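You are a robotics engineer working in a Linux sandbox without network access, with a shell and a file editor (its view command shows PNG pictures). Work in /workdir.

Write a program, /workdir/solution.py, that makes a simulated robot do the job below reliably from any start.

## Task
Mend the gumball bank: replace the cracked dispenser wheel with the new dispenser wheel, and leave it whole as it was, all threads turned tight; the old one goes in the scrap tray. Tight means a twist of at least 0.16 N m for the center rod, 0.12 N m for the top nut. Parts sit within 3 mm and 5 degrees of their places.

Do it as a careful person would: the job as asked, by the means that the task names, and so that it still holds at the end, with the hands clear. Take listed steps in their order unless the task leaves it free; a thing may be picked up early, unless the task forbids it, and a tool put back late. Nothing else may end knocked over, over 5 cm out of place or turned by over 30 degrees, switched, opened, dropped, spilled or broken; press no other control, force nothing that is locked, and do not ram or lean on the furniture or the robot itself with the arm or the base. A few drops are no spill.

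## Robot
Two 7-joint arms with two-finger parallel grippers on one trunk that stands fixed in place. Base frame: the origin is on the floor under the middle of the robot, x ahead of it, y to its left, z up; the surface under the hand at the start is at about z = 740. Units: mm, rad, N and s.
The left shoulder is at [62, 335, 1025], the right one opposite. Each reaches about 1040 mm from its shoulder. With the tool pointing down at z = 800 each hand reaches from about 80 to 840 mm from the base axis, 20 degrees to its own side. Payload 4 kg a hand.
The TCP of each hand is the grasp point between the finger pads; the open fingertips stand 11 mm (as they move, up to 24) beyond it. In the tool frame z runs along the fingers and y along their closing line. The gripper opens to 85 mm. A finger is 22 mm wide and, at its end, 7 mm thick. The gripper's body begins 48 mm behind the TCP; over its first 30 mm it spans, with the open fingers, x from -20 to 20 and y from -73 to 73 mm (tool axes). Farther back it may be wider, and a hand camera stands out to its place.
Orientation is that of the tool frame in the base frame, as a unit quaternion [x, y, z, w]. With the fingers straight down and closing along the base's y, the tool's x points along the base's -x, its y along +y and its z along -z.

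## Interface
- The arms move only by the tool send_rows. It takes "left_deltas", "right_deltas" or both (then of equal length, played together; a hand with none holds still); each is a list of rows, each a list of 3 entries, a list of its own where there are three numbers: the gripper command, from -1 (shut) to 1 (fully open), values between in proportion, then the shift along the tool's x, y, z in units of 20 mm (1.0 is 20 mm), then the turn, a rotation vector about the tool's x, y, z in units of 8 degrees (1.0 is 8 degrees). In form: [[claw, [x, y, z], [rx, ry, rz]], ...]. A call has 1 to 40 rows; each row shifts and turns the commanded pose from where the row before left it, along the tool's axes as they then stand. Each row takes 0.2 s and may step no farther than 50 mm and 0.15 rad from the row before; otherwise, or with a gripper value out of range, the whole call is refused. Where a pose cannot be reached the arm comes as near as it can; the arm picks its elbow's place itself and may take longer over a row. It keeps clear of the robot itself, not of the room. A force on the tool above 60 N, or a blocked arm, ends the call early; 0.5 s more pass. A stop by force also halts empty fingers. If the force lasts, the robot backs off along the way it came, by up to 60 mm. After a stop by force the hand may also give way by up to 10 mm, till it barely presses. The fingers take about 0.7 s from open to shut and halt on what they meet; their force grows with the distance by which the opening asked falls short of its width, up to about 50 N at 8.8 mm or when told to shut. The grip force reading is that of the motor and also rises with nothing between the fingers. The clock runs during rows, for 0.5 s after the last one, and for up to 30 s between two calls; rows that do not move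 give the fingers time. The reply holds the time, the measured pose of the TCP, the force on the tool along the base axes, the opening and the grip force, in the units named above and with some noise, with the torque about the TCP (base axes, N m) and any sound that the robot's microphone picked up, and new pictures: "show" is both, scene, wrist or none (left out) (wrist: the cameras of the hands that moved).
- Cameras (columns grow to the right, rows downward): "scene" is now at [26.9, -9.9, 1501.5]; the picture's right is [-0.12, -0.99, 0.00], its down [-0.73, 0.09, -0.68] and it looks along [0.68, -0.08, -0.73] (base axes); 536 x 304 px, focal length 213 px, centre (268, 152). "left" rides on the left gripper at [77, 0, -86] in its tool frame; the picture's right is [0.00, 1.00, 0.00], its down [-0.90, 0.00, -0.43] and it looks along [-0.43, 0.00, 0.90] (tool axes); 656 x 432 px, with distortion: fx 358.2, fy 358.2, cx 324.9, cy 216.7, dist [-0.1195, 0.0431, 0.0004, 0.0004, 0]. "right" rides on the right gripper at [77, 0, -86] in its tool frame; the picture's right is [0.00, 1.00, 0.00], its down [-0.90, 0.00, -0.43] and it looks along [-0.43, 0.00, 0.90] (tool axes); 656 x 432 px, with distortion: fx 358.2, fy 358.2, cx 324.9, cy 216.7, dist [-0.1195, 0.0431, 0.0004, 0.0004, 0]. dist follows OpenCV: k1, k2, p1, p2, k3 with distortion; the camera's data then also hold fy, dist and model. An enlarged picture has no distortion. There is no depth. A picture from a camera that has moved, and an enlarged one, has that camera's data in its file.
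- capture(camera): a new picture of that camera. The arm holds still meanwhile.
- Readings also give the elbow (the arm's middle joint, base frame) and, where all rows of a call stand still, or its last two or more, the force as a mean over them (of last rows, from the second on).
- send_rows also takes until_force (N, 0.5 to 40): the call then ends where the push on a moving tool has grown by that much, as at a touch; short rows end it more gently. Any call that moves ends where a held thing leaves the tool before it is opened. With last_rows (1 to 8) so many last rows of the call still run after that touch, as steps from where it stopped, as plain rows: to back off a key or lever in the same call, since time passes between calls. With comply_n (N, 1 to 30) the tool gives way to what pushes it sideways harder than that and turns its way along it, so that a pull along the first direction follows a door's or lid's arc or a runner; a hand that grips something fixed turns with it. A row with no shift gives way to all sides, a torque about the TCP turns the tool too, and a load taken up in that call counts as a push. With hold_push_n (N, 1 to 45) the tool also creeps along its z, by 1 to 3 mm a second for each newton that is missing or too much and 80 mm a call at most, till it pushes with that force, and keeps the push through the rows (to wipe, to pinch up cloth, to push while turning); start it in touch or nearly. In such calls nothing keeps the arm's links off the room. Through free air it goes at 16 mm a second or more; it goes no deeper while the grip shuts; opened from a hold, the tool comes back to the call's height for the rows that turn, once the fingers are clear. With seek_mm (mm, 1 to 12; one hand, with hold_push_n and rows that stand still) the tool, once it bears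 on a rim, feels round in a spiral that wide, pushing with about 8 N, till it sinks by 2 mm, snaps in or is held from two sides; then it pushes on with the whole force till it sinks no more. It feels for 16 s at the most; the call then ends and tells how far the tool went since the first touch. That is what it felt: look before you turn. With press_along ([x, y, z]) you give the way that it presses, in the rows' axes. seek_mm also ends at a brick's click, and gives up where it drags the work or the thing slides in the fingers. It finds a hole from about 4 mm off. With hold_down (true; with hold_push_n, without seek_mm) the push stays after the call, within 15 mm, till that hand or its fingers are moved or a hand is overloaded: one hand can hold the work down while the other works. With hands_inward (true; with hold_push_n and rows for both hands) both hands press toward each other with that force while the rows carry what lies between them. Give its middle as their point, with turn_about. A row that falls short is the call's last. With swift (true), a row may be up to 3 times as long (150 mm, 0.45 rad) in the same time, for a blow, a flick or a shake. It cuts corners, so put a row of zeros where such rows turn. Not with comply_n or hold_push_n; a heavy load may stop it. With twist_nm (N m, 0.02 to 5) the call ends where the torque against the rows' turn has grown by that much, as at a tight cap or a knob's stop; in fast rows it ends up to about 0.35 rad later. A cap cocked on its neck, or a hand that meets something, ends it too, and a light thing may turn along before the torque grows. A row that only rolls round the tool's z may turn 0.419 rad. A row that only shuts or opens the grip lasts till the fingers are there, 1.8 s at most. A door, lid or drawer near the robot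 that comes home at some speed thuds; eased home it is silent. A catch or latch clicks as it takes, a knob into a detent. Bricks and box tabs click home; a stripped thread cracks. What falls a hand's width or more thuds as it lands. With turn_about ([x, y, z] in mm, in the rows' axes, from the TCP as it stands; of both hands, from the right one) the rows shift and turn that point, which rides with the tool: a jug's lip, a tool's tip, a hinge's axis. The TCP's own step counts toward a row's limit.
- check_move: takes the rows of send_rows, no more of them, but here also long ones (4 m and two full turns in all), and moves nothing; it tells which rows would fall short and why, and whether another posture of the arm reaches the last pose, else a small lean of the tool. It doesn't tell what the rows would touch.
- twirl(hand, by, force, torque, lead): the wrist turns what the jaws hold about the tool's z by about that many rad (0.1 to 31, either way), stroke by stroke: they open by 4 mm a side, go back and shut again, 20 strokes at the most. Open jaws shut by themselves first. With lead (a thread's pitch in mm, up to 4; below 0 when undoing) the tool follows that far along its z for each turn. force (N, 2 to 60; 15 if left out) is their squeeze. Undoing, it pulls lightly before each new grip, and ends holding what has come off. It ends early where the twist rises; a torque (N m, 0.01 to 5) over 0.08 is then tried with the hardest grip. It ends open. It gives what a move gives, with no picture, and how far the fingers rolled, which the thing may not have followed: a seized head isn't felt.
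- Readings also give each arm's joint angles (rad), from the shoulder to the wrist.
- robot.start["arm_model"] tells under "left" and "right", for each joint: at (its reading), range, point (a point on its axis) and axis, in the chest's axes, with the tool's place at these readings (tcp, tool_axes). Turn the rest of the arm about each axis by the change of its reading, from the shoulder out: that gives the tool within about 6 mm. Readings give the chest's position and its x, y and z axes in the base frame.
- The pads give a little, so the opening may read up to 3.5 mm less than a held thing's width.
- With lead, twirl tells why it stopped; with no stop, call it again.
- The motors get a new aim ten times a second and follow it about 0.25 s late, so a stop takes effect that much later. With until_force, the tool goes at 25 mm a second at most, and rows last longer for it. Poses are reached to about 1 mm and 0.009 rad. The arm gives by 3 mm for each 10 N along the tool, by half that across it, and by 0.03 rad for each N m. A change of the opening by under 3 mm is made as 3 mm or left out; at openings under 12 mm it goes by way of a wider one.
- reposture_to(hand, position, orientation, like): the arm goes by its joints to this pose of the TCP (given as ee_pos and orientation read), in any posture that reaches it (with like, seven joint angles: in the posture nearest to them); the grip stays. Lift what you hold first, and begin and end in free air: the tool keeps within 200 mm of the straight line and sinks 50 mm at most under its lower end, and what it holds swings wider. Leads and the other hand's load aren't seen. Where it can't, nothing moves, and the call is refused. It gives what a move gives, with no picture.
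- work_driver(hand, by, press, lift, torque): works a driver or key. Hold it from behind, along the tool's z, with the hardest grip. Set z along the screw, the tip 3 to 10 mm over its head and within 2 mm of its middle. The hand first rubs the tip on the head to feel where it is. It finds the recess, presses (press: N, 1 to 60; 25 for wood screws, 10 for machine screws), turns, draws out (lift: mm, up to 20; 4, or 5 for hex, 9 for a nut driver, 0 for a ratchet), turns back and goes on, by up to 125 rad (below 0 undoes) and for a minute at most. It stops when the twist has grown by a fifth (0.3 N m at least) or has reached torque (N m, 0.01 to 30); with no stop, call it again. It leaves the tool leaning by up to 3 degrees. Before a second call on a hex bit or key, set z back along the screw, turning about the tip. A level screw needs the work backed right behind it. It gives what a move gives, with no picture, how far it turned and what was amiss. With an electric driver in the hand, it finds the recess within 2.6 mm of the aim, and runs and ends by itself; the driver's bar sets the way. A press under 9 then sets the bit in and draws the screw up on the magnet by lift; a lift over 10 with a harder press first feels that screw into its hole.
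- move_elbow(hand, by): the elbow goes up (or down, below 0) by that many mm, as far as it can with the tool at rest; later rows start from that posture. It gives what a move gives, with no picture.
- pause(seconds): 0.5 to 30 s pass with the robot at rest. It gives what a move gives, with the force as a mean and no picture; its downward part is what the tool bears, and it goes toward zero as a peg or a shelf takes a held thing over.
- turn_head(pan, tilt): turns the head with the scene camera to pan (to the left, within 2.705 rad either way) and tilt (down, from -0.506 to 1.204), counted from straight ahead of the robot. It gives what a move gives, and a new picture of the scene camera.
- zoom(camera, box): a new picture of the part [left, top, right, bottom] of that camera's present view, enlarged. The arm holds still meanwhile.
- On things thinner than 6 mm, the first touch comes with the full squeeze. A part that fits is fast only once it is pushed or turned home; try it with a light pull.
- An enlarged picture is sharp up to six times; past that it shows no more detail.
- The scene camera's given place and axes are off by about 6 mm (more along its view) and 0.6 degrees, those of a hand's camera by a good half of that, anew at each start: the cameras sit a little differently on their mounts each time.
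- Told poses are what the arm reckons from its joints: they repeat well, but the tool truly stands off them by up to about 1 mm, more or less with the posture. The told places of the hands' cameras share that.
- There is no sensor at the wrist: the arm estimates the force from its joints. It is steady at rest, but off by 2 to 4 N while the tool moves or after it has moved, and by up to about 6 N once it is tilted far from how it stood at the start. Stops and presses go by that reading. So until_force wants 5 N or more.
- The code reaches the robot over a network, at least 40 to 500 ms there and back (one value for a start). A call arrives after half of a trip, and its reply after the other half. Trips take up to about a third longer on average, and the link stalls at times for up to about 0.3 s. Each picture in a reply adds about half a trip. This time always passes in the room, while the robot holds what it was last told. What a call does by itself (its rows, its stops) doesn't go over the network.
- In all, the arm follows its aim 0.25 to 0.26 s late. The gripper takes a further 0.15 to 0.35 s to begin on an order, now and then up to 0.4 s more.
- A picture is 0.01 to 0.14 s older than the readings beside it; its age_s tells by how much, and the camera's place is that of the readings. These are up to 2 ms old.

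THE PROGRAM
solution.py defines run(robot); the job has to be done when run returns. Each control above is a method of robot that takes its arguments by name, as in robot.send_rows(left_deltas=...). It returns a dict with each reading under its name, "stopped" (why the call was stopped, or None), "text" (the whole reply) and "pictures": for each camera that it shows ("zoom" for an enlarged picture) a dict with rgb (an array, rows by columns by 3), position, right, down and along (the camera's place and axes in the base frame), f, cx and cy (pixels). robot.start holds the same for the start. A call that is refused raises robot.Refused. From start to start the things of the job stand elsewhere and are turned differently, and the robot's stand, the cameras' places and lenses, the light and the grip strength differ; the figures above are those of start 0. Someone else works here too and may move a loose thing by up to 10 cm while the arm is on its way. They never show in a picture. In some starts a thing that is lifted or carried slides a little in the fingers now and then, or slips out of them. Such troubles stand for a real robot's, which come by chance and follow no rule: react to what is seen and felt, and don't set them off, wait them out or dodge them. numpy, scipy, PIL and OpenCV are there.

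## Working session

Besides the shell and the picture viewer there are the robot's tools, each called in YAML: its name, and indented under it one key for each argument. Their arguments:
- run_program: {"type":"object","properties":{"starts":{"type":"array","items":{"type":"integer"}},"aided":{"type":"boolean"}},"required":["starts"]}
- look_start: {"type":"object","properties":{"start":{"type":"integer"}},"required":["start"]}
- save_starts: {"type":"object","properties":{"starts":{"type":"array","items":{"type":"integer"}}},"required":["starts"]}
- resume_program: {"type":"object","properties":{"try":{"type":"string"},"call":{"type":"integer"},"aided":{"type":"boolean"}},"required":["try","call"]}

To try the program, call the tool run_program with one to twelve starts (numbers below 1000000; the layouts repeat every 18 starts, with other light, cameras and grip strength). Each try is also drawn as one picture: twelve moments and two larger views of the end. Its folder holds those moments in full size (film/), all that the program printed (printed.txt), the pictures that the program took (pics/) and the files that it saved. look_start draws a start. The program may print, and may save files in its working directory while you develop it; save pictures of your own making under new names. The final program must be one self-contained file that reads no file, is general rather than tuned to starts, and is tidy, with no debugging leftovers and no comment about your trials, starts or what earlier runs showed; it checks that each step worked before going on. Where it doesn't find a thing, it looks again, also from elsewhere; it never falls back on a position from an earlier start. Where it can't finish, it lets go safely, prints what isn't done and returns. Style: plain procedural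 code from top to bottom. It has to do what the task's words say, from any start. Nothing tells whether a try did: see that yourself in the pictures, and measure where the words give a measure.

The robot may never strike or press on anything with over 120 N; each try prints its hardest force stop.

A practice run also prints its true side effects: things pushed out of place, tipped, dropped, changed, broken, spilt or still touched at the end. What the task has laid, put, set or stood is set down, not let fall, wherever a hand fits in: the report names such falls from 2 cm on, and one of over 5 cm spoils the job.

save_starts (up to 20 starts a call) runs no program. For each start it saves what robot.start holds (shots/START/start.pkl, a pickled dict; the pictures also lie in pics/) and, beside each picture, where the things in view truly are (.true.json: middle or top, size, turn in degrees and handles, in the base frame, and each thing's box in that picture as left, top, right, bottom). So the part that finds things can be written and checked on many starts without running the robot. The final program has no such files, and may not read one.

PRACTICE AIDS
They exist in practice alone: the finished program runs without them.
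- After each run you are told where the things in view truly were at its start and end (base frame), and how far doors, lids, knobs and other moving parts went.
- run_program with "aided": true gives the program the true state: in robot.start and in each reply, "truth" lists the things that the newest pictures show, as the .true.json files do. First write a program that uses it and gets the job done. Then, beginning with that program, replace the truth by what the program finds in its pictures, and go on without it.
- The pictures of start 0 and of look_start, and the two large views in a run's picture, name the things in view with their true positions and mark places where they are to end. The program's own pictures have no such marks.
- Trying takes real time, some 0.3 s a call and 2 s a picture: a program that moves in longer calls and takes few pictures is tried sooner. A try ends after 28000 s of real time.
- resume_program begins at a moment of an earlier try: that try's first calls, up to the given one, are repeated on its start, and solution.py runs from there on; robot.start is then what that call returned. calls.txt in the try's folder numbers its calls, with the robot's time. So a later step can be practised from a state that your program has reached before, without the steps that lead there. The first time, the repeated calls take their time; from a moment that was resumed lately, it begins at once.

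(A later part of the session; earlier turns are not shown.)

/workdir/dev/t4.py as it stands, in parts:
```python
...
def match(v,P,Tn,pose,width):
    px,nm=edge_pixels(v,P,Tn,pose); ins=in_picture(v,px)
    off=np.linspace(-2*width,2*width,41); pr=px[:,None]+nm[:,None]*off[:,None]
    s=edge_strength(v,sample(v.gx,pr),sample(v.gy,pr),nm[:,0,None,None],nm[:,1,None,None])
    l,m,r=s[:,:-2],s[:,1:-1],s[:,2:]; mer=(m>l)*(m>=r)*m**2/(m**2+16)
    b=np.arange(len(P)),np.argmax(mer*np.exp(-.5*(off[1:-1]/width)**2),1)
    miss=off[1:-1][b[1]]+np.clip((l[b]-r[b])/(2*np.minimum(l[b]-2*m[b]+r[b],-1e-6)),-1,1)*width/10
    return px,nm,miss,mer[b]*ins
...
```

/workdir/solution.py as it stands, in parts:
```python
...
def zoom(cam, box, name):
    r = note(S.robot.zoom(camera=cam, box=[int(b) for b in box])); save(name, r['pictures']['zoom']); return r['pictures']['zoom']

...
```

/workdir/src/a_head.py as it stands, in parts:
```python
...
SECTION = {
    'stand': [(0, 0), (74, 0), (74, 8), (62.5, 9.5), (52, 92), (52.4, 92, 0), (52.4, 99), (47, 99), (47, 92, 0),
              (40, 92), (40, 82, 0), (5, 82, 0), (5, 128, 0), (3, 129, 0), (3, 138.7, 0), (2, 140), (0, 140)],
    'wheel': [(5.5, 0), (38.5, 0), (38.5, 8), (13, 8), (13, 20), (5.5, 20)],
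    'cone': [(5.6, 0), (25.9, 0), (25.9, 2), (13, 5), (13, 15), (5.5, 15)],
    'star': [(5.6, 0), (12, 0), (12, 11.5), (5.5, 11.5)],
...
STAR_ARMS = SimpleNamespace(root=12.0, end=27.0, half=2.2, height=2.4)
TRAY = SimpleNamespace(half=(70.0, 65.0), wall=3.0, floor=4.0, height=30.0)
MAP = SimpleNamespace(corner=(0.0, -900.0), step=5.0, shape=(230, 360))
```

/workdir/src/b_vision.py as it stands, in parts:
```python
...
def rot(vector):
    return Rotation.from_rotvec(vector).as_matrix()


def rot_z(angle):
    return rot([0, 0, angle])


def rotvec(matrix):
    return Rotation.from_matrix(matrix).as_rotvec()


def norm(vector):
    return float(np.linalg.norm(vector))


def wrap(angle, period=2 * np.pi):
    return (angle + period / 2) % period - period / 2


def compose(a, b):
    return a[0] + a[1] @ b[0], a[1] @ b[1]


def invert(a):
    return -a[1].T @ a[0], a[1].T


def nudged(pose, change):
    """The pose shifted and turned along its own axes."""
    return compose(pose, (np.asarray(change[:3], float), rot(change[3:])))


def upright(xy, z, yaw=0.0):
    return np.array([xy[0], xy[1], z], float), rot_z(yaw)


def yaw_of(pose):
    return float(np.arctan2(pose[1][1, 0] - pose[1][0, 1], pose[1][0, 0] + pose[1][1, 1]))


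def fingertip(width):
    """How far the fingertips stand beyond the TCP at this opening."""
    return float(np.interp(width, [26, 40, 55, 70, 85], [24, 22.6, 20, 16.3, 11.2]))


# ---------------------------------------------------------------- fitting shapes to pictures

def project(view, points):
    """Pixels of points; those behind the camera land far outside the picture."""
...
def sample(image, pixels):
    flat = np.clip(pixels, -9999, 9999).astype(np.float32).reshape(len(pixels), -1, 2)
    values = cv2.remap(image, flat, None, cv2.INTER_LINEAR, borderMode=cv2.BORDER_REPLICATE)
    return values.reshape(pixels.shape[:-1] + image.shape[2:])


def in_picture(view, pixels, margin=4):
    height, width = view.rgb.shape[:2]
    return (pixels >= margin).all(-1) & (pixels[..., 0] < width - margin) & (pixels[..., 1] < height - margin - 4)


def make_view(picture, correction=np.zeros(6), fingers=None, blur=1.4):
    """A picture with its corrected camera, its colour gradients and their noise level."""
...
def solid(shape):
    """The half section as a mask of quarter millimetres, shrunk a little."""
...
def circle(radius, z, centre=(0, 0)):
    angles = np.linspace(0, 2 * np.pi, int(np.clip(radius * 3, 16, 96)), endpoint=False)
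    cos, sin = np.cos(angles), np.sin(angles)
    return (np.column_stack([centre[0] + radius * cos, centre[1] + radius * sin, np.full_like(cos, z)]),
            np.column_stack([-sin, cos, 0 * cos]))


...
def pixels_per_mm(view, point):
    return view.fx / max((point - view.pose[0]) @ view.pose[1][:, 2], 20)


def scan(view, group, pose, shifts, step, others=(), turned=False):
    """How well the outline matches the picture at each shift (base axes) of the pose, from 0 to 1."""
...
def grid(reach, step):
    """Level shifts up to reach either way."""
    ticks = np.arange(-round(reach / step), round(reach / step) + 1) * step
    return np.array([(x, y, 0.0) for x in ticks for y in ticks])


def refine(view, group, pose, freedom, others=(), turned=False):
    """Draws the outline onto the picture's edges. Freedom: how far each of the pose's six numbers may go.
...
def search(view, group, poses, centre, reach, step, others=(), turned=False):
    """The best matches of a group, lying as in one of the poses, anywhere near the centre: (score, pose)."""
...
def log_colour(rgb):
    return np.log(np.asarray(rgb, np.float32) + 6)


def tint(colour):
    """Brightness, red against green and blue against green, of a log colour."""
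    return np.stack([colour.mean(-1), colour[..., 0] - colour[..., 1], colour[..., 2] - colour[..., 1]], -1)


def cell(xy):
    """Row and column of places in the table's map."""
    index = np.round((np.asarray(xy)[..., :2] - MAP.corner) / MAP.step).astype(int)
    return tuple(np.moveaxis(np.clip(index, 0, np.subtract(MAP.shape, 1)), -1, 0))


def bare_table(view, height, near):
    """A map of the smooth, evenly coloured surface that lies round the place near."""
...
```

View /workdir/pics/m.png

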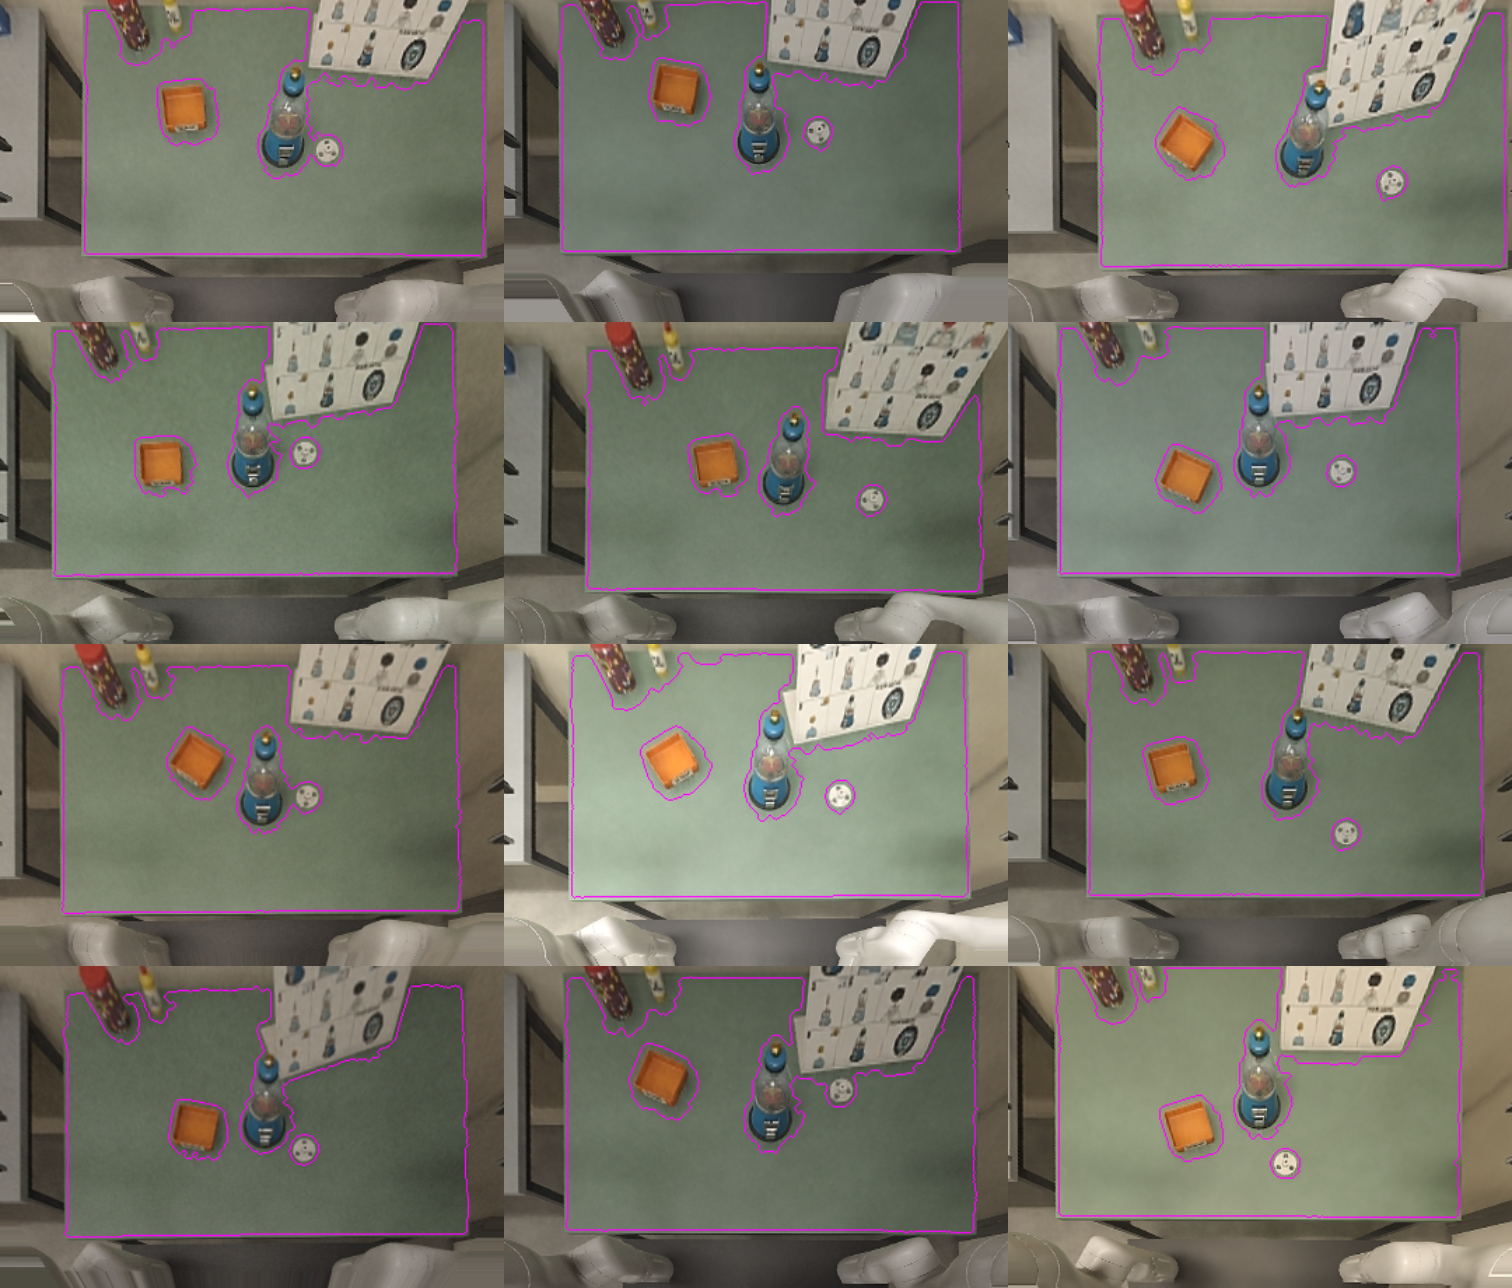

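```bash
cd /workdir && cat >> src/a_head.py <<'E'


def describe(label, shape, seat, width, tips, colour, period=None):
    """Seat: its foot's height in the bank. Width and tips: the grip, and the fingertips' height over the foot.

    Colour: its tint against the table's. Period: the turn after which it looks the same, if it is not round.
    """
    return SimpleNamespace(label=label, shape=shape, seat=seat, width=width, tips=tips, colour=colour, period=period,
                           radius=STAR_ARMS.end if shape == 'star' else max(c[0] for c in SECTION[shape]),
                           height=max(c[1] for c in SECTION[shape]))


PARTS = {
    'old': describe('cracked wheel', 'wheel', 82, 26, 9.5, (0.17, 0.17, -0.09), 2 * np.pi / 3),
    'new': describe('new wheel', 'wheel', 82, 26, 9.5, (0.45, 0.13, 0.08), 2 * np.pi / 3),
    'cone': describe('baffle cone', 'cone', 102, 26, 6.3, (-0.22, 0.75, 0.0)),
    'star': describe('stirrer star', 'star', 117, 24, 5.2, (0.08, 0.21, -0.65), np.pi / 2),
    'rod': describe('center rod', 'rod', 129.5, 26, 38, (0.05, 0.12, 0.03)),
    'globe': describe('clear globe', 'globe', 93, 49.5, 90.5, (0.0, 0.03, 0.03)),
    'collar': describe('neck collar', 'collar', 189, 55, 6, (-0.58, 0.13, 0.07)),
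    'lid': describe('domed lid', 'lid', 199, 53, 7.5, (-0.17, -0.47, 0.32)),
    'nut': describe('top nut', 'nut', 219.3, 26, 2.8, (-0.35, 0.31, -0.65)),
}
ABOVE_WHEEL = ('cone', 'star', 'rod', 'globe', 'collar', 'lid', 'nut')
TWIST = {'rod': 0.26, 'nut': 0.22}      # N m asked of the wrist, with a margin over what counts as tight
PITCH = 1.0                             # of both threads
THREAD = 6.0                            # a threaded part stands this much over its seat before it bites
POST = 140.0                            # height of the stand's stud over the table
SIDE = {'left': 1, 'right': -1}
DOWN = np.diag([-1.0, 1.0, -1.0])       # the tool's axes with the fingers straight down
UP = np.array([0.0, 0.0, 1.0])
STILL = [0, 0, 0]

# What is known of the robot and the room; filled in as the job goes on.
state = SimpleNamespace()


class Trouble(Exception):
    """A step has not worked."""


class Dropped(Trouble):
    """The held part has left the fingers."""
E
sed -i 's/^TRAY = .*/TRAY = SimpleNamespace(half=(70.0, 65.0), wall=3.0, floor=4.0, height=30.0, colour=(-0.13, 0.57, -0.63))/' src/a_head.py
cat >> src/b_vision.py <<'E'


@lru_cache(None)
def body_points(shape):
    """Points spread through the inside of a shape."""
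    if shape == 'tray':
        return grid(45, 15) + UP * TRAY.floor
    rows, columns = np.nonzero(ndimage.binary_erosion(solid(shape), iterations=3))
    picks = np.searchsorted(np.cumsum(columns), (np.arange(80) + 0.5) / 80 * columns.sum())
    angles = np.arange(80) * 2.4
    return np.column_stack([columns[picks] * np.cos(angles), columns[picks] * np.sin(angles), rows[picks] - 4]) / 4


def likeness(view, shape, pose, colour):
    """From 0 to 1: how well the colour there, against the table round it, is the one expected."""
    points = body_points(shape) @ pose[1].T + pose[0]
    middle = points.mean(0)
    reach = np.linalg.norm(points - middle, axis=1).max() + (35 if shape == 'tray' else 15)
    around = np.vstack([circle(reach + more, state.table, middle)[0] for more in (0, 15)])
    tints = []
    for pixels in (project(view, points), project(view, around)):
        pixels = pixels[in_picture(view, pixels)]
        if len(pixels) < 10:
            return 0.0
        tints.append(np.median(tint(log_colour(sample(view.rgb, pixels[None])[0])), 0))
    spread = np.array([0.3, 0.08, 0.08]) + 0.4 * np.abs(colour) * [0, 1, 1]
    return float(np.exp(-0.25 * np.sum(((tints[0] - tints[1] - colour) / spread) ** 2)))
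E
cat > src/c_motion.py <<'E'


# ---------------------------------------------------------------- moving the arms

def note(reply):
    state.readings.update(reply)
    return reply


def tool_pose(hand):
    return (np.array(state.readings[hand + '_ee_pos'], float),
            Rotation.from_quat(state.readings[hand + '_orientation']).as_matrix())


def grip_width(hand):
    return state.readings[hand + '_grip_width']


def usable_yaw(hand, yaw):
    """The same direction, counted from the middle of the wrist's range."""
    return SIDE[hand] * 2.6 + wrap(yaw - SIDE[hand] * 2.6)


def lean_and_yaw(hand, rotation):
    """Splits a tool's rotation into its lean from straight down and its turn about the vertical."""
    axis = np.cross(-UP, rotation[:, 2])
    lean = axis / max(norm(axis), 1e-9) * np.arctan2(norm(axis), -rotation[2, 2])
    return lean, usable_yaw(hand, yaw_of((None, rot(-lean) @ rotation @ DOWN)))


def pointing_down(position, yaw, lean=np.zeros(3)):
    return np.array(position, float), rot(lean) @ rot_z(yaw) @ DOWN


def blend(hand, a, b, share):
    (lean_a, yaw_a), (lean_b, yaw_b) = lean_and_yaw(hand, a[1]), lean_and_yaw(hand, b[1])
    return pointing_down(a[0] + share * (b[0] - a[0]), yaw_a + share * (yaw_b - yaw_a),
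                         lean_a + share * (lean_b - lean_a))


def raised(pose, height):
    return pose[0] + UP * height, pose[1]


def within_reach(hand, pose):
    """The pose, leant about the fingertips or the held part's foot as far as the arm's length demands."""
    arm = state.arms[hand]
    pivot = compose(pose, arm.load.pose)[0] if arm.load else pose[0] + 20 * pose[1][:, 2]
    axis = np.cross(pose[0] - arm.shoulder, UP)
    for angle in np.radians(np.arange(0, 35, 0.5)):
        turn = rot(axis / norm(axis) * angle)
        leant = pivot + turn @ (pose[0] - pivot), turn @ pose[1]
        if norm(leant[0] - arm.hand_length * leant[1][:, 2] - arm.shoulder) < arm.length - 12:
            break
    return leant


def row(hand, shift=STILL, turn=STILL):
    claw = float(np.clip(state.arms[hand].opening / 42.5 - 1, -1, 1))
    return [claw, (np.array(shift) / 20).tolist(), (np.degrees(turn) / 8).tolist()]


def rows_through(hand, poses, step, start=None):
    """Rows that lead from the commanded pose through the poses, none longer than step."""
    rows, here = [], start or state.arms[hand].aim
    for pose in poses:
        origin, turn = here[0], rotvec(here[1].T @ pose[1])
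        count = max(1, int(np.ceil(max(norm(pose[0] - origin) / step, norm(turn) / 0.145))))
        for _ in range(count):
            shift = here[1].T @ (pose[0] - origin) / count
            rows.append(row(hand, shift, turn / count))
            here = nudged(here, np.r_[shift, turn / count])
    return rows


def roll_rows(hand, angle, advance=0.0):
    count = int(abs(angle) / 0.41) + 1
    return [row(hand, [0, 0, advance / count], [0, 0, angle / count])] * count


def after_rows(pose, rows):
    for _, shift, turn in rows:
        pose = nudged(pose, np.r_[np.array(shift) * 20, np.radians(turn) * 8])
    return pose


def forget_aim(hand):
    state.arms[hand].aim, state.arms[hand].moves = tool_pose(hand), 0


def send(hand, rows, free=True, **options):
    """Plays rows and keeps track of the commanded pose. Tells whether a touch ended them.

    After a move through free air the tracked pose is drawn toward the measured one.
    """
    arm, stopped = state.arms[hand], None
    for first in range(0, len(rows), 40):
        stopped = note(state.robot.send_rows(**{hand + '_deltas': rows[first:first + 40]}, **options))['stopped']
        arm.aim = after_rows(arm.aim, rows[first:first + 40])
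        if stopped:
            break
    error = compose(invert(arm.aim), tool_pose(hand))
    if stopped or 'hold_push_n' in options or norm(error[0]) > 5 or norm(rotvec(error[1])) > 0.05:
        forget_aim(hand)
    elif free:
        arm.moves += 1
        arm.aim = nudged(arm.aim, np.r_[error[0], rotvec(error[1])] * max(1 / arm.moves, 0.25))
    if arm.load and ('left the tool' in (stopped or '') or grip_width(hand) < arm.load.width - 5):
        state.places[arm.load.name] = upright(compose(tool_pose(hand), arm.load.pose)[0], state.table)
        label, arm.load = PARTS[arm.load.name].label, None
        raise Dropped(f'the {label} slipped out of the fingers')
    if stopped and not options:
        raise Trouble(f'the {hand} arm was stopped: {stopped}')
    return bool(stopped)


def move(hand, *poses, step=25.0):
    send(hand, rows_through(hand, poses, step) + [row(hand)])


def feel_to(hand, *poses, force=6.0, step=2.0):
    """Moves on till something is touched; tells whether it was."""
    return send(hand, rows_through(hand, poses, step), free=False, until_force=force)


def set_opening(hand, opening):
    if abs(opening - state.arms[hand].opening) > 0.5:
        state.arms[hand].opening = opening
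        send(hand, [row(hand)], free=False)


# ---------------------------------------------------------------- keeping clear of things

def discs(name, pose):
    """Level discs (x, y, radius, bottom, top) that cover a part."""
    part, tilt = PARTS[name], norm(pose[1][:2, 2])
    centres = pose[0] + np.outer(np.linspace(0, part.height, 2 + int(part.height / 30)), pose[1][:, 2])
    return [(x, y, part.radius, z - part.radius * tilt, z + part.radius * tilt) for x, y, z in centres]


def obstacles(but=None):
    """Discs that cover the bank, the loose parts, the tray and whatever else stands on the table."""
    found = [(*state.bank, radius, 0, state.table + top) for radius, top in ((82, 80), (55, 100), (6, POST))]
    for name in state.stack:
        found += discs(name, seat_pose(name)) if name != but else []
    for name, pose in state.places.items():
        found += discs(name, pose) if name != but else []
    if state.tray and but != 'tray':
        found.append((*state.tray[0][:2], norm(TRAY.half), 0, state.table + TRAY.height))
    return np.array(found + [(x, y, 0, 0, state.table + 270) for x, y in state.clutter])


def gaps(hand, pose, things):
    """Level and vertical gaps between each piece of the hand, with its load, and each of the things."""
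    arm = state.arms[hand]
    half = (arm.load.width if arm.load else arm.opening) / 2
    balls = [(0, 0, -100, 50), (82, 0, -98, 38), (0, 0, -190, 55), (0, 0, -290, 70)]
    for y in (-1, 1):
        balls += [(0, y * (half + 6), fingertip(2 * half) - 11, 11), (0, y * (half + 14), -20, 17),
                  (0, y * (half / 2 + 27), -58, 26)]
    balls = np.array(balls, float)
    own = [(x, y, r, z - r, 0) for (x, y, z), r in zip(balls[:, :3] @ pose[1].T + pose[0], balls[:, 3])]
    own = np.array(own + (discs(arm.load.name, compose(pose, arm.load.pose)) if arm.load else []))[:, None]
    level = np.linalg.norm(own[..., :2] - things[:, :2], axis=2) - own[..., 2] - things[:, 2]
    return level, own[..., 3] - things[:, 4]


def clearance(hand, pose, things):
    level, vertical = gaps(hand, pose, things)
    return float(np.maximum(level, vertical).min())


def travel(hand, target):
    """Goes to a pose, passing over whatever is in the way and no higher than that takes."""
    arm, things = state.arms[hand], obstacles()
    distance = norm((target[0] - arm.aim[0])[:2])
    turn = abs(lean_and_yaw(hand, target[1])[1] - lean_and_yaw(hand, arm.aim[1])[1])
    shares = np.linspace(0, 1, 2 + int(max(distance / 20, turn / 0.14)))
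    poses = [blend(hand, arm.aim, target, share) for share in shares]
    heights = np.full(len(poses), min(arm.aim[0][2], target[0][2]))
    heights[[0, -1]] = arm.aim[0][2], target[0][2]
    if distance > 12 or turn > 0.15:
        for index, pose in enumerate(poses):
            level, vertical = gaps(hand, pose, things)
            heights[index] = max(heights[index], pose[0][2] + 12 - vertical[level < 25].min(initial=999))
    fall = np.abs(np.subtract.outer(shares, shares)) * max(distance, 60 * turn)
    heights = (heights - 1.2 * fall).max(1)
    poses = [raised(pose, height - pose[0][2]) for pose, height in zip(poses, heights)] + [target]
    poses = [within_reach(hand, pose) for pose in poses]
    poses = [pose for pose, before in zip(poses[:-1], [arm.aim] + poses)
             if norm(pose[0] - before[0]) + 100 * norm(rotvec(before[1].T @ pose[1])) > 2] + poses[-1:]
    move(hand, *poses, step=36 if arm.load else 48)
    if norm(tool_pose(hand)[0] - poses[-1][0]) > 8:
        raise Trouble(f'the {hand} arm cannot reach {np.round(target[0])}')


def rest(hand):
    """Takes a hand up and aside, out of the head camera's view of the table."""
    shoulder, aim = state.arms[hand].shoulder, state.arms[hand].aim
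    target = pointing_down(shoulder + [220, SIDE[hand] * 115, 95], SIDE[hand] * np.pi / 2)
    if state.bank is None:
        move(hand, *[blend(hand, aim, target, share) for share in (0.25, 0.5, 0.75, 1)], step=48)
    else:
        travel(hand, target)
E
cat > src/d_look.py <<'E'


# ---------------------------------------------------------------- looking

def look(camera, centre=None, radius=None):
    """A view from a camera: all of it, or enlarged round a ball."""
    if camera == 'scene':
        whole, correction, fingers = state.scene, state.scene_correction, None
    else:
        arm = state.arms[camera]
        whole, correction, fingers = arm.camera, arm.correction, (tool_pose(camera), grip_width(camera))
        whole.pose = nudged(compose(tool_pose(camera), arm.mount), correction)
    if centre is None:
        return make_view(state.robot.capture(camera=camera)['pictures'][camera], correction, fingers, 1.0)
    size = np.array(whole.rgb.shape[1::-1])
    half = size * np.clip(radius * pixels_per_mm(whole, centre) / size[1], 1 / 12, 0.5)
    middle = np.clip(project(whole, centre), half, size - half)
    box = np.r_[np.ceil(middle - half), np.floor(middle + half)].astype(int).tolist()
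    picture = state.robot.zoom(camera=camera, box=box)['pictures']['zoom']
    return make_view(picture, correction, fingers, 1.4 if radius < 100 else 1.0)


def look_at(hand, name, pose):
    part = PARTS[name]
    return look(hand, pose[0] + pose[1][:, 2] * part.height / 2, np.hypot(part.radius, part.height / 3) + 10)


def seat_pose(name):
    return upright(state.bank, state.table + PARTS[name].seat, state.yaws.get(PARTS[name].shape, 0.0))


def bank_group(names):
    return [('stand', 0)] + [(PARTS[name].shape, PARTS[name].seat) for name in names]


def convincing(shape, share):
    """Whether enough of an outline was found; the clear globe and the mirroring steel show less of theirs."""
    return share > {'globe': 0.3, 'rod': 0.45, 'stand': 0.45, 'tray': 0.5}.get(shape, 0.6)


def fit_part(view, name, pose, freedom, others=(), reach=8):
    """Fits a part near a pose. Gives its pose, or None if it is not there."""
    part = PARTS[name]
    group, shifts = [(part.shape, 0)], grid(reach, 1.0)
    pose = pose[0] + shifts[scan(view, group, pose, shifts, 1.0, others).argmax()], pose[1]
    if part.period:
        turns = np.linspace(-0.5, 0.5, 40, endpoint=False) * part.period
        shifts = grid(1, 1.0)
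        scores = [scan(view, group, (pose[0], pose[1] @ rot_z(turn)), shifts, 1.0, others, True).max()
                  for turn in turns]
        pose = pose[0], pose[1] @ rot_z(turns[np.argmax(scores)])
    freedom = list(freedom) + [0.05 if part.period else 0]
    pose, share = refine(view, group, pose, freedom, others, bool(part.period))
    return pose if convincing(part.shape, share) else None


def calibrate(hand, group, pose, top):
    """Finds how a hand's camera really sits, from views of one upright thing as the wrist turns and shifts.

    Gives the thing's place, or None if it was not seen well in each view.
    """
    arm, sightings = state.arms[hand], []
    set_opening(hand, 85)
    for yaw, shift in ((1.6, (0, 0, 55)), (1.6, (-45, 0, 25)), (0.4, (0, 0, 0)), (1.6, (0, 0, 0)),
                       (3.2, (0, 0, 0)), (4.7, (0, 0, 0)), (4.7, (0, 0, 55))):
        travel(hand, pointing_down(pose[0] + UP * (top + 36) + shift, SIDE[hand] * yaw))
        reach = 10 if sightings else 22
        view = look(hand, pose[0] + UP * (top - 20), 38 + reach)
        shifts = grid(reach, 1.5)
        guess = pose[0] + shifts[scan(view, group, pose, shifts, 1.5).argmax()], pose[1]
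        seen, share = refine(view, group, guess, [3, 3, 6, 0.01, 0.01, 0])
        if not convincing(group[0][0], share):
            return None
        pose = upright(seen[0], pose[0][2]) if not sightings else pose
        mark = seen[0] + seen[1][:, 2] * (top - 15)
        sightings.append((view.told, tool_pose(hand)[0], (mark - view.pose[0]) @ view.pose[1]))

    def misfit(x):
        """x: the camera's correction, the thing's shift and the lean of the true tool from the told one."""
        errors = [x[:3] / 4, x[3:6] / 0.007, x[8:10] / 0.003]
        for told, tcp, seen in sightings:
            camera = nudged(told, x[:6])
            mark = pose[0] + [x[6], x[7], top - 15]
            expected = (tcp + rot([x[8], x[9], 0]) @ (mark - tcp) - camera[0]) @ camera[1]
            errors.append((expected[:2] / expected[2] - seen[:2] / seen[2]) * norm(seen) / 0.1)
            errors.append([(norm(expected) / norm(seen) - 1) / 0.003])
        return np.concatenate(errors)

    solution = least_squares(misfit, np.zeros(10), x_scale='jac')
    if np.sqrt(np.mean(solution.fun ** 2)) > 4:
        return None
    arm.correction = solution.x[:6]
    return pose[0][:2] + solution.x[6:8]


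def turn_head(pan, tilt):
    picture = note(state.robot.turn_head(pan=pan, tilt=tilt))['pictures']['scene']
    state.scene = make_view(picture, state.scene_correction, blur=0.9)


def lying_poses(shape):
    """Ways in which a thing may stand on the table, as far as they look different from afar."""
    period, count = {'wheel': (2 * np.pi / 3, 4), 'star': (np.pi / 2, 6), 'tray': (np.pi / 2, 9)}.get(shape, (0, 1))
    return [upright((0, 0), state.table, period * index / count) for index in range(count)]


def candidates(view, shape, colour, centre, reach):
    """Where in a view a thing of this shape and colour may be, best first."""
    step = float(np.clip(2.5 / pixels_per_mm(view, np.r_[centre[:2], state.table]), 2.5, 5))
    matches = search(view, [(shape, 0)], lying_poses(shape), centre, reach, step, turned=True)
    rated = [(score * likeness(view, shape, pose, colour), pose) for score, pose in matches]
    least = 0.06 if shape == 'globe' else 0.12
    return [pose for score, pose in sorted(rated, key=lambda match: -match[0]) if score > least]


def survey():
    """Finds the bank, the new wheel and the tray with the head camera, and maps the table."""
    for hand in SIDE:
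        rest(hand)
    ahead = np.array([620.0, 0.0, state.table])
    group = bank_group(['globe', 'collar', 'lid', 'nut'])
    for pan, tilt in ((0, 0.95), (0.3, 0.9), (-0.3, 0.9), (0, 0.75)):
        turn_head(pan, tilt)
        view = look('scene', ahead + [0, 500 * pan, 0], 420)
        banks = search(view, group, [upright(ahead, state.table)], ahead, 560, 5.0)
        wheels = candidates(view, 'wheel', PARTS['new'].colour, ahead, 660)
        trays = candidates(view, 'tray', TRAY.colour, ahead, 660)
        if banks and banks[0][0] > 0.32 and wheels and trays:
            break
    else:
        raise Trouble('the bank, the new wheel and the tray were not all found')
    state.bank, state.tray, state.places['new'] = banks[0][1][0][:2], trays[0], wheels[0]
    map_table()


def map_table():
    """Maps the room on the table, and the rims of whatever stands there besides the job's things."""
    bare = bare_table(state.scene, state.table, state.bank)
    xy = np.moveaxis(np.indices(MAP.shape), 0, -1) * MAP.step + MAP.corner
    eye = state.scene.pose[0]
    known = [(state.bank, height, 115) for height in range(0, 241, 20)]
    known += [(state.tray[0][:2], 15, 140), (state.places['new'][0][:2], 10, 60)]
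    hull = cv2.convexHull(np.argwhere(bare)[:, ::-1].astype(np.int32))
    top = cv2.fillConvexPoly(np.zeros(MAP.shape, np.uint8), hull, 1) > 0
    for place, height, radius in known:
        shadow = eye[:2] + (place - eye[:2]) * (eye[2] - state.table) / (eye[2] - state.table - height)
        bare |= top & (np.linalg.norm(xy - shadow, axis=2) < radius)
    clutter = ndimage.binary_opening(ndimage.binary_erosion(top, iterations=5) & ~bare, iterations=3)
    state.clutter = xy[clutter & ~ndimage.binary_erosion(clutter)][::3]
    state.room = ndimage.distance_transform_edt(top & ~clutter) * MAP.step


def find_bank(hand):
    """Measures the bank's axis and height, and on the way how the hand's camera sits."""
    nut = PARTS['nut']
    group = [(name, PARTS[name].seat) for name in ('nut', 'lid', 'collar')]
    for _ in range(3):
        place = calibrate(hand, group, upright(state.bank, state.table), nut.seat + nut.height)
        if place is not None:
            break
        search_bank(hand)
    else:
        raise Trouble('the bank could not be measured')
    shift = np.r_[place - state.bank, 0]
    state.bank = place
    state.scene_correction[:3] += shift @ state.scene.pose[1]
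    state.scene.pose = nudged(state.scene.told, state.scene_correction)
    state.tray = state.tray[0] + shift, state.tray[1]
    state.places['new'] = state.places['new'][0] + shift, state.places['new'][1]
    map_table()
    rise = touch_top(hand, nut.seat + nut.height)
    if abs(rise) > 8:
        raise Trouble('the top nut was not felt where it was seen')
    state.table += rise
    arm = state.arms[hand]
    arm.correction[:3] += (0, 0, -rise) @ arm.mount[1]


def touch_top(hand, height):
    """Feels the top of the bank with the shut fingertips; tells how far it lies over the height expected."""
    pose = pointing_down([*state.bank, state.table + height + fingertip(0)], SIDE[hand] * np.pi / 2)
    travel(hand, raised(pose, 14))
    set_opening(hand, 0)
    for _ in range(2):
        touched = feel_to(hand, raised(pose, -10), step=1.5)
        rise = tool_pose(hand)[0][2] - pose[0][2] if touched else np.inf
        if rise < 2:
            break
    move(hand, raised(pose, 18))
    set_opening(hand, 85)
    return rise


def search_bank(hand):
    """Finds the bank again with the head camera."""
    move(hand, within_reach(hand, raised(state.arms[hand].aim, max(0, state.table + 300 - tool_pose(hand)[0][2]))))
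    rest(hand)
    pose = upright(state.bank, state.table)
    view = look('scene', pose[0] + UP * 100, 260)
    banks = search(view, bank_group(state.stack), [pose], pose[0], 200, 4.0)
    if not banks or banks[0][0] < 0.25:
        raise Trouble('the bank was not found again')
    state.bank = banks[0][1][0][:2]


def stack_top():
    return state.table + max([POST] + [PARTS[name].seat + PARTS[name].height for name in state.stack])


def see_on_bank(hand, name):
    """Looks from just above for a part at its seat. Gives its pose, or None."""
    others = [(shape, upright(state.bank, state.table + z))
              for shape, z in bank_group([other for other in state.stack if other not in (name, 'globe')])]
    view = look_at(hand, name, seat_pose(name))
    return fit_part(view, name, seat_pose(name), [2, 2, 0.3, 0.003, 0.003], others, 4)


def measure_axis(hand):
    """Measures the bank's axis anew from the stand or, once it is in, the rod. Tells whether that was seen."""
    if 'rod' in state.stack:
        seen = see_on_bank(hand, state.stack[-1])
        exact = state.stack[-1] in ('rod', 'nut')
    else:
        pose, group = upright(state.bank, state.table), [('stand', 0)]
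        others = [(PARTS[name].shape, seat_pose(name)) for name in state.stack]
        view, shifts = look(hand, pose[0] + UP * 110, 58), grid(5, 1.0)
        pose = pose[0] + shifts[scan(view, group, pose, shifts, 1.0, others).argmax()], pose[1]
        seen, share = refine(view, group, pose, [2, 2, 0.2, 0, 0, 0], others)
        seen, exact = seen if convincing('stand', share) else None, True
    if seen and (exact or norm(seen[0][:2] - state.bank) > 3):
        state.bank = seen[0][:2]
    return seen is not None


def hover_over_bank(hand, yaw):
    """Brings the open hand over the bank and makes sure where the bank is."""
    for _ in range(3):
        travel(hand, pointing_down([*state.bank, stack_top() + 38], yaw))
        before = state.bank
        if not measure_axis(hand):
            search_bank(hand)
        elif norm(state.bank - before) < 2:
            return
    raise Trouble('the bank was not seen as it should be')


def see_load(hand):
    """Measures how the held part sits in the fingers."""
    load = state.arms[hand].load
    pose = compose(tool_pose(hand), load.pose)
    seen = fit_part(look_at(hand, load.name, pose), load.name, pose, [3, 3, 3, 0.05, 0.05], reach=6)
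    if seen:
        load.pose = compose(invert(tool_pose(hand)), seen)
    return seen is not None


def search_table(hand, name):
    """Looks for a loose part that is not where it was: from over that place, then from farther off."""
    part, last = PARTS[name], state.places.pop(name)
    yaw = SIDE[hand] * np.pi / 2
    try:
        for shift, height, reach in (((0, 0), 260, 170), ((-120, 0), 330, 300), ((-60, -200), 330, 300),
                                     ((-60, 200), 330, 300)):
            place = last[0][:2] + shift
            place[0] = max(place[0], 280)
            travel(hand, pointing_down([*place, state.table + height], yaw))
            for pose in candidates(look(hand), part.shape, part.colour, place, reach)[:3]:
                if any(norm((pose[0] - other[0])[:2]) < 20 for other in state.places.values()):
                    continue
                seen = fit_part(look_at(hand, name, pose), name, pose, [3, 3, 2, 0.02, 0.02])
                if seen:
                    last = seen
                    return
        raise Trouble(f'the {part.label} was not found')
    finally:
        state.places[name] = last
E
cat > src/e_job.py <<'E'


# ---------------------------------------------------------------- handling parts

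def opening_for(name):
    return min(PARTS[name].width + 20, 85)


def grip_pose(name, pose, yaw):
    part = PARTS[name]
    return pointing_down(pose[0] + UP * (part.tips + fingertip(part.width)), yaw)


def grip_yaws(hand, name, pose):
    """The wrist's turns at which an upright part can be gripped, the most comfortable first."""
    yaws = np.arange(12) * np.pi / 6
    if name == 'star':
        yaws = yaw_of(pose) + np.pi / 4 + np.arange(4) * np.pi / 2
    yaws = [yaw for yaw in usable_yaw(hand, yaws) if abs(yaw - SIDE[hand] * 2.6) < 2.7]
    return sorted(yaws, key=lambda yaw: abs(yaw - SIDE[hand] * 1.6))


def roomiest(hand, poses, things):
    """The first of the poses that has room enough, or else the one with the most."""
    return max(poses, key=lambda pose: min(clearance(hand, pose, things), 25))


def hover(name, grip):
    """The pose over a grip from which the fingertips just clear the part."""
    return raised(grip, PARTS[name].height - PARTS[name].tips + 16)


def close_on(hand, name, pose):
    """Shuts the fingers on a part that is at the pose, and checks that they hold it."""
    part, arm = PARTS[name], state.arms[hand]
    held = compose(invert(tool_pose(hand)), pose)
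    set_opening(hand, part.width - 8.5)
    if not -4.5 < grip_width(hand) - part.width < 2.5:
        set_opening(hand, opening_for(name))
        raise Trouble(f'the fingers did not close on the {part.label}')
    arm.load = SimpleNamespace(name=name, pose=held, width=grip_width(hand))


def let_go(hand):
    load, state.arms[hand].load = state.arms[hand].load, None
    set_opening(hand, opening_for(load.name))


def reach_down(hand, grip):
    """Lowers the open fingers round a part, and backs off if they meet anything."""
    start = state.arms[hand].aim
    if feel_to(hand, raised(grip, start[0][2] - grip[0][2]), grip, force=12, step=5):
        move(hand, start)
        raise Trouble('the fingers met something on their way down')


def carrying(hand, pose):
    """The tool's pose that puts the held part at a pose."""
    return compose(pose, invert(state.arms[hand].load.pose))


def carrying_upright(hand, xy, z, yaw):
    """The tool's pose that has the held part upright with its foot there, the wrist turned by about yaw."""
    held = state.arms[hand].load.pose
    return carrying(hand, upright(xy, z, yaw_of(compose(pointing_down(STILL, yaw), held))))


def foot_height(hand):
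    return compose(tool_pose(hand), state.arms[hand].load.pose)[0][2]


def pick_up(hand, name):
    """Takes a loose part from the table, wherever it is now."""
    set_opening(hand, opening_for(name))
    for _ in range(6):
        pose = state.places[name]
        grip = roomiest(hand, [grip_pose(name, pose, yaw) for yaw in grip_yaws(hand, name, pose)], obstacles(name))
        travel(hand, hover(name, grip))
        seen = fit_part(look_at(hand, name, pose), name, pose, [3, 3, 0.3, 0.003, 0.003])
        if not seen:
            search_table(hand, name)
            continue
        state.places[name] = seen = upright(seen[0], pose[0][2], yaw_of(seen))
        if norm(seen[0] - pose[0]) < 5:
            break
    else:
        raise Trouble(f'the {PARTS[name].label} was not seen from close by')
    yaw = lean_and_yaw(hand, grip[1])[1]
    if name == 'star':
        yaw += wrap(yaw_of(seen) + np.pi / 4 - yaw, np.pi / 2)
    grip = within_reach(hand, grip_pose(name, seen, yaw))
    move(hand, raised(grip, state.arms[hand].aim[0][2] - grip[0][2]))
    reach_down(hand, grip)
    close_on(hand, name, seen)
    del state.places[name]
    move(hand, raised(state.arms[hand].aim, 14), step=8)


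def free_spot(hand, name, both_hands=False, avoid=()):
    """A place for a part on the table: near the bank, in easy reach, with room for the hand all round."""
    xy = (np.moveaxis(np.indices(MAP.shape), 0, -1) * MAP.step + MAP.corner)[::2, ::2].reshape(-1, 2)
    room = [state.room[cell(xy)] - 115, np.linalg.norm(xy - state.bank, axis=1) - 195,
            np.linalg.norm(xy - state.tray[0][:2], axis=1) - 175, state.bank[0] - 60 - xy[:, 0], xy[:, 0] - 290]
    for other in SIDE if both_hands else [hand]:
        room.append(640 - np.linalg.norm(xy - state.arms[other].shoulder[:2], axis=1))
    for other, pose in state.places.items():
        apart = 160 if 'globe' in (name, other) else 135 if 'rod' in (name, other) else 95
        room.append(np.linalg.norm(xy - pose[0][:2], axis=1) - apart)
    room += [np.linalg.norm(xy - place, axis=1) - 95 for place in avoid]
    wish = state.bank + [-60, SIDE[hand] * (-80 if both_hands else 90)]
    return xy[np.argmin(np.linalg.norm(xy - wish, axis=1) - 20 * np.minimum(np.min(room, 0), 0))]


def lower_onto(hand, xy, z, yaw):
    """Lowers the held part upright until it bears; tells whether that was at the height z."""
    see_load(hand)
    move(hand, within_reach(hand, carrying_upright(hand, xy, max(z + 8, foot_height(hand) - 4), yaw)), step=8)
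    for force in (6, 9):
        touched = feel_to(hand, within_reach(hand, carrying_upright(hand, xy, z - 6, yaw)), force=force, step=3)
        if foot_height(hand) < z + 2.5:
            return touched
    return False


def park(hand, both_hands=False):
    """Sets the held part down on a free place of the table."""
    name, tried = state.arms[hand].load.name, []
    for _ in range(3):
        spot = free_spot(hand, name, both_hands, tried)
        yaws = sorted(SIDE[hand] * np.arange(1, 10) * np.pi / 6, key=lambda yaw: abs(abs(yaw) - 1.6))
        target = roomiest(hand, [carrying_upright(hand, spot, state.table, yaw) for yaw in yaws], obstacles())
        travel(hand, raised(target, 16))
        if lower_onto(hand, spot, state.table, lean_and_yaw(hand, target[1])[1]):
            pose = compose(tool_pose(hand), state.arms[hand].load.pose)
            state.places[name] = pose = upright(pose[0], state.table, yaw_of(pose))
            let_go(hand)
            move(hand, hover(name, state.arms[hand].aim))
            seen = fit_part(look_at(hand, name, pose), name, pose, [3, 3, 0.3, 0.003, 0.003])
            if seen:
                state.places[name] = upright(seen[0], state.table, yaw_of(seen))
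            else:
                search_table(hand, name)
            return
        tried.append(spot)
        move(hand, raised(state.arms[hand].aim, 25))
    raise Trouble(f'no free place was found for the {PARTS[name].label}')


# ---------------------------------------------------------------- threads

STROKE = 4.5    # rad that the wrist turns in one grip


def regrip(hand, name, rise, way):
    """Opens, winds the wrist back and grips a threaded part anew, for a stroke: way 1 tightens, -1 undoes."""
    arm, part = state.arms[hand], PARTS[name]
    pose, yaw = raised(seat_pose(name), rise), SIDE[hand] * 2.6 + way * STROKE / 2
    arm.load, arm.opening = None, part.width + 11
    rows = [row(hand)] + roll_rows(hand, lean_and_yaw(hand, arm.aim[1])[1] - yaw)
    send(hand, rows + rows_through(hand, [grip_pose(name, pose, yaw)], 10, after_rows(arm.aim, rows)))
    close_on(hand, name, pose)


def comes_up(hand):
    """Pulls lightly; tells whether the held part follows."""
    before = tool_pose(hand)[0][2]
    send(hand, [row(hand, [0, 0, -2.5])], free=False)
    if tool_pose(hand)[0][2] - before > 1.3:
        return True
    send(hand, [row(hand, [0, 0, 2.5])], free=False)
    return False


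def unscrew(hand, name):
    """Undoes a threaded part stroke by stroke; ends holding it."""
    lead = STROKE / (2 * np.pi) * PITCH
    for stroke in range(24):
        regrip(hand, name, min(stroke * lead, THREAD), -1)
        send(hand, roll_rows(hand, -STROKE, -lead), free=False)
        if stroke > 4 and comes_up(hand):
            return
    let_go(hand)
    raise Trouble(f'the {PARTS[name].label} does not come off')


def start_thread(hand):
    """Turns the held part about the bank's axis under a light push; tells whether its thread has bitten."""
    arm = state.arms[hand]
    pose = compose(arm.aim, arm.load.pose)
    sweep = lean_and_yaw(hand, arm.aim[1])[1] - (SIDE[hand] * 2.6 - 2.65)
    poses = [carrying(hand, (pose[0], rot_z(-angle) @ pose[1])) for angle in np.linspace(0, sweep, 40)[1:]]
    send(hand, rows_through(hand, poses, 10), free=False, hold_push_n=5)
    return not comes_up(hand)


def tighten(hand, name):
    """Runs a started thread down and turns it tight."""
    part = PARTS[name]
    lead, rise = STROKE / (2 * np.pi) * PITCH, THREAD - 0.6
    for _ in range(5):
        regrip(hand, name, rise, 1)
        send(hand, roll_rows(hand, STROKE, lead), free=False)
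        rise -= lead
    regrip(hand, name, rise, 0)
    state.arms[hand].load = None
    for _ in range(5):
        stopped = note(state.robot.twirl(hand=hand, by=31, force=30, torque=TWIST[name], lead=PITCH))['stopped']
        forget_aim(hand)
        state.arms[hand].opening = grip_width(hand)
        if 'twist' in (stopped or ''):
            break
    set_opening(hand, opening_for(name))
    move(hand, raised(state.arms[hand].aim, stack_top() + 38 - tool_pose(hand)[0][2]))
    if 'twist' not in (stopped or '') or abs(touch_top(hand, part.seat + part.height)) > 1.2:
        raise Trouble(f'the {part.label} did not turn tight on its seat')


# ---------------------------------------------------------------- the job

def lift_off(hand, name):
    """Grips the top part of the bank, undoes it if it is threaded, and draws it up clear."""
    part, yaw = PARTS[name], SIDE[hand] * (3 * np.pi / 4 if name == 'star' else np.pi / 2)
    set_opening(hand, part.width + 14)
    hover_over_bank(hand, yaw)
    seen = see_on_bank(hand, name)
    if not seen:
        raise Trouble(f'the {part.label} was not seen on the bank')
    state.yaws.setdefault(part.shape, yaw_of(seen))
    if name == 'star':
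        yaw += wrap(yaw_of(seen) + np.pi / 4 - yaw, np.pi / 2)
    reach_down(hand, grip_pose(name, seen, yaw))
    if name in TWIST:
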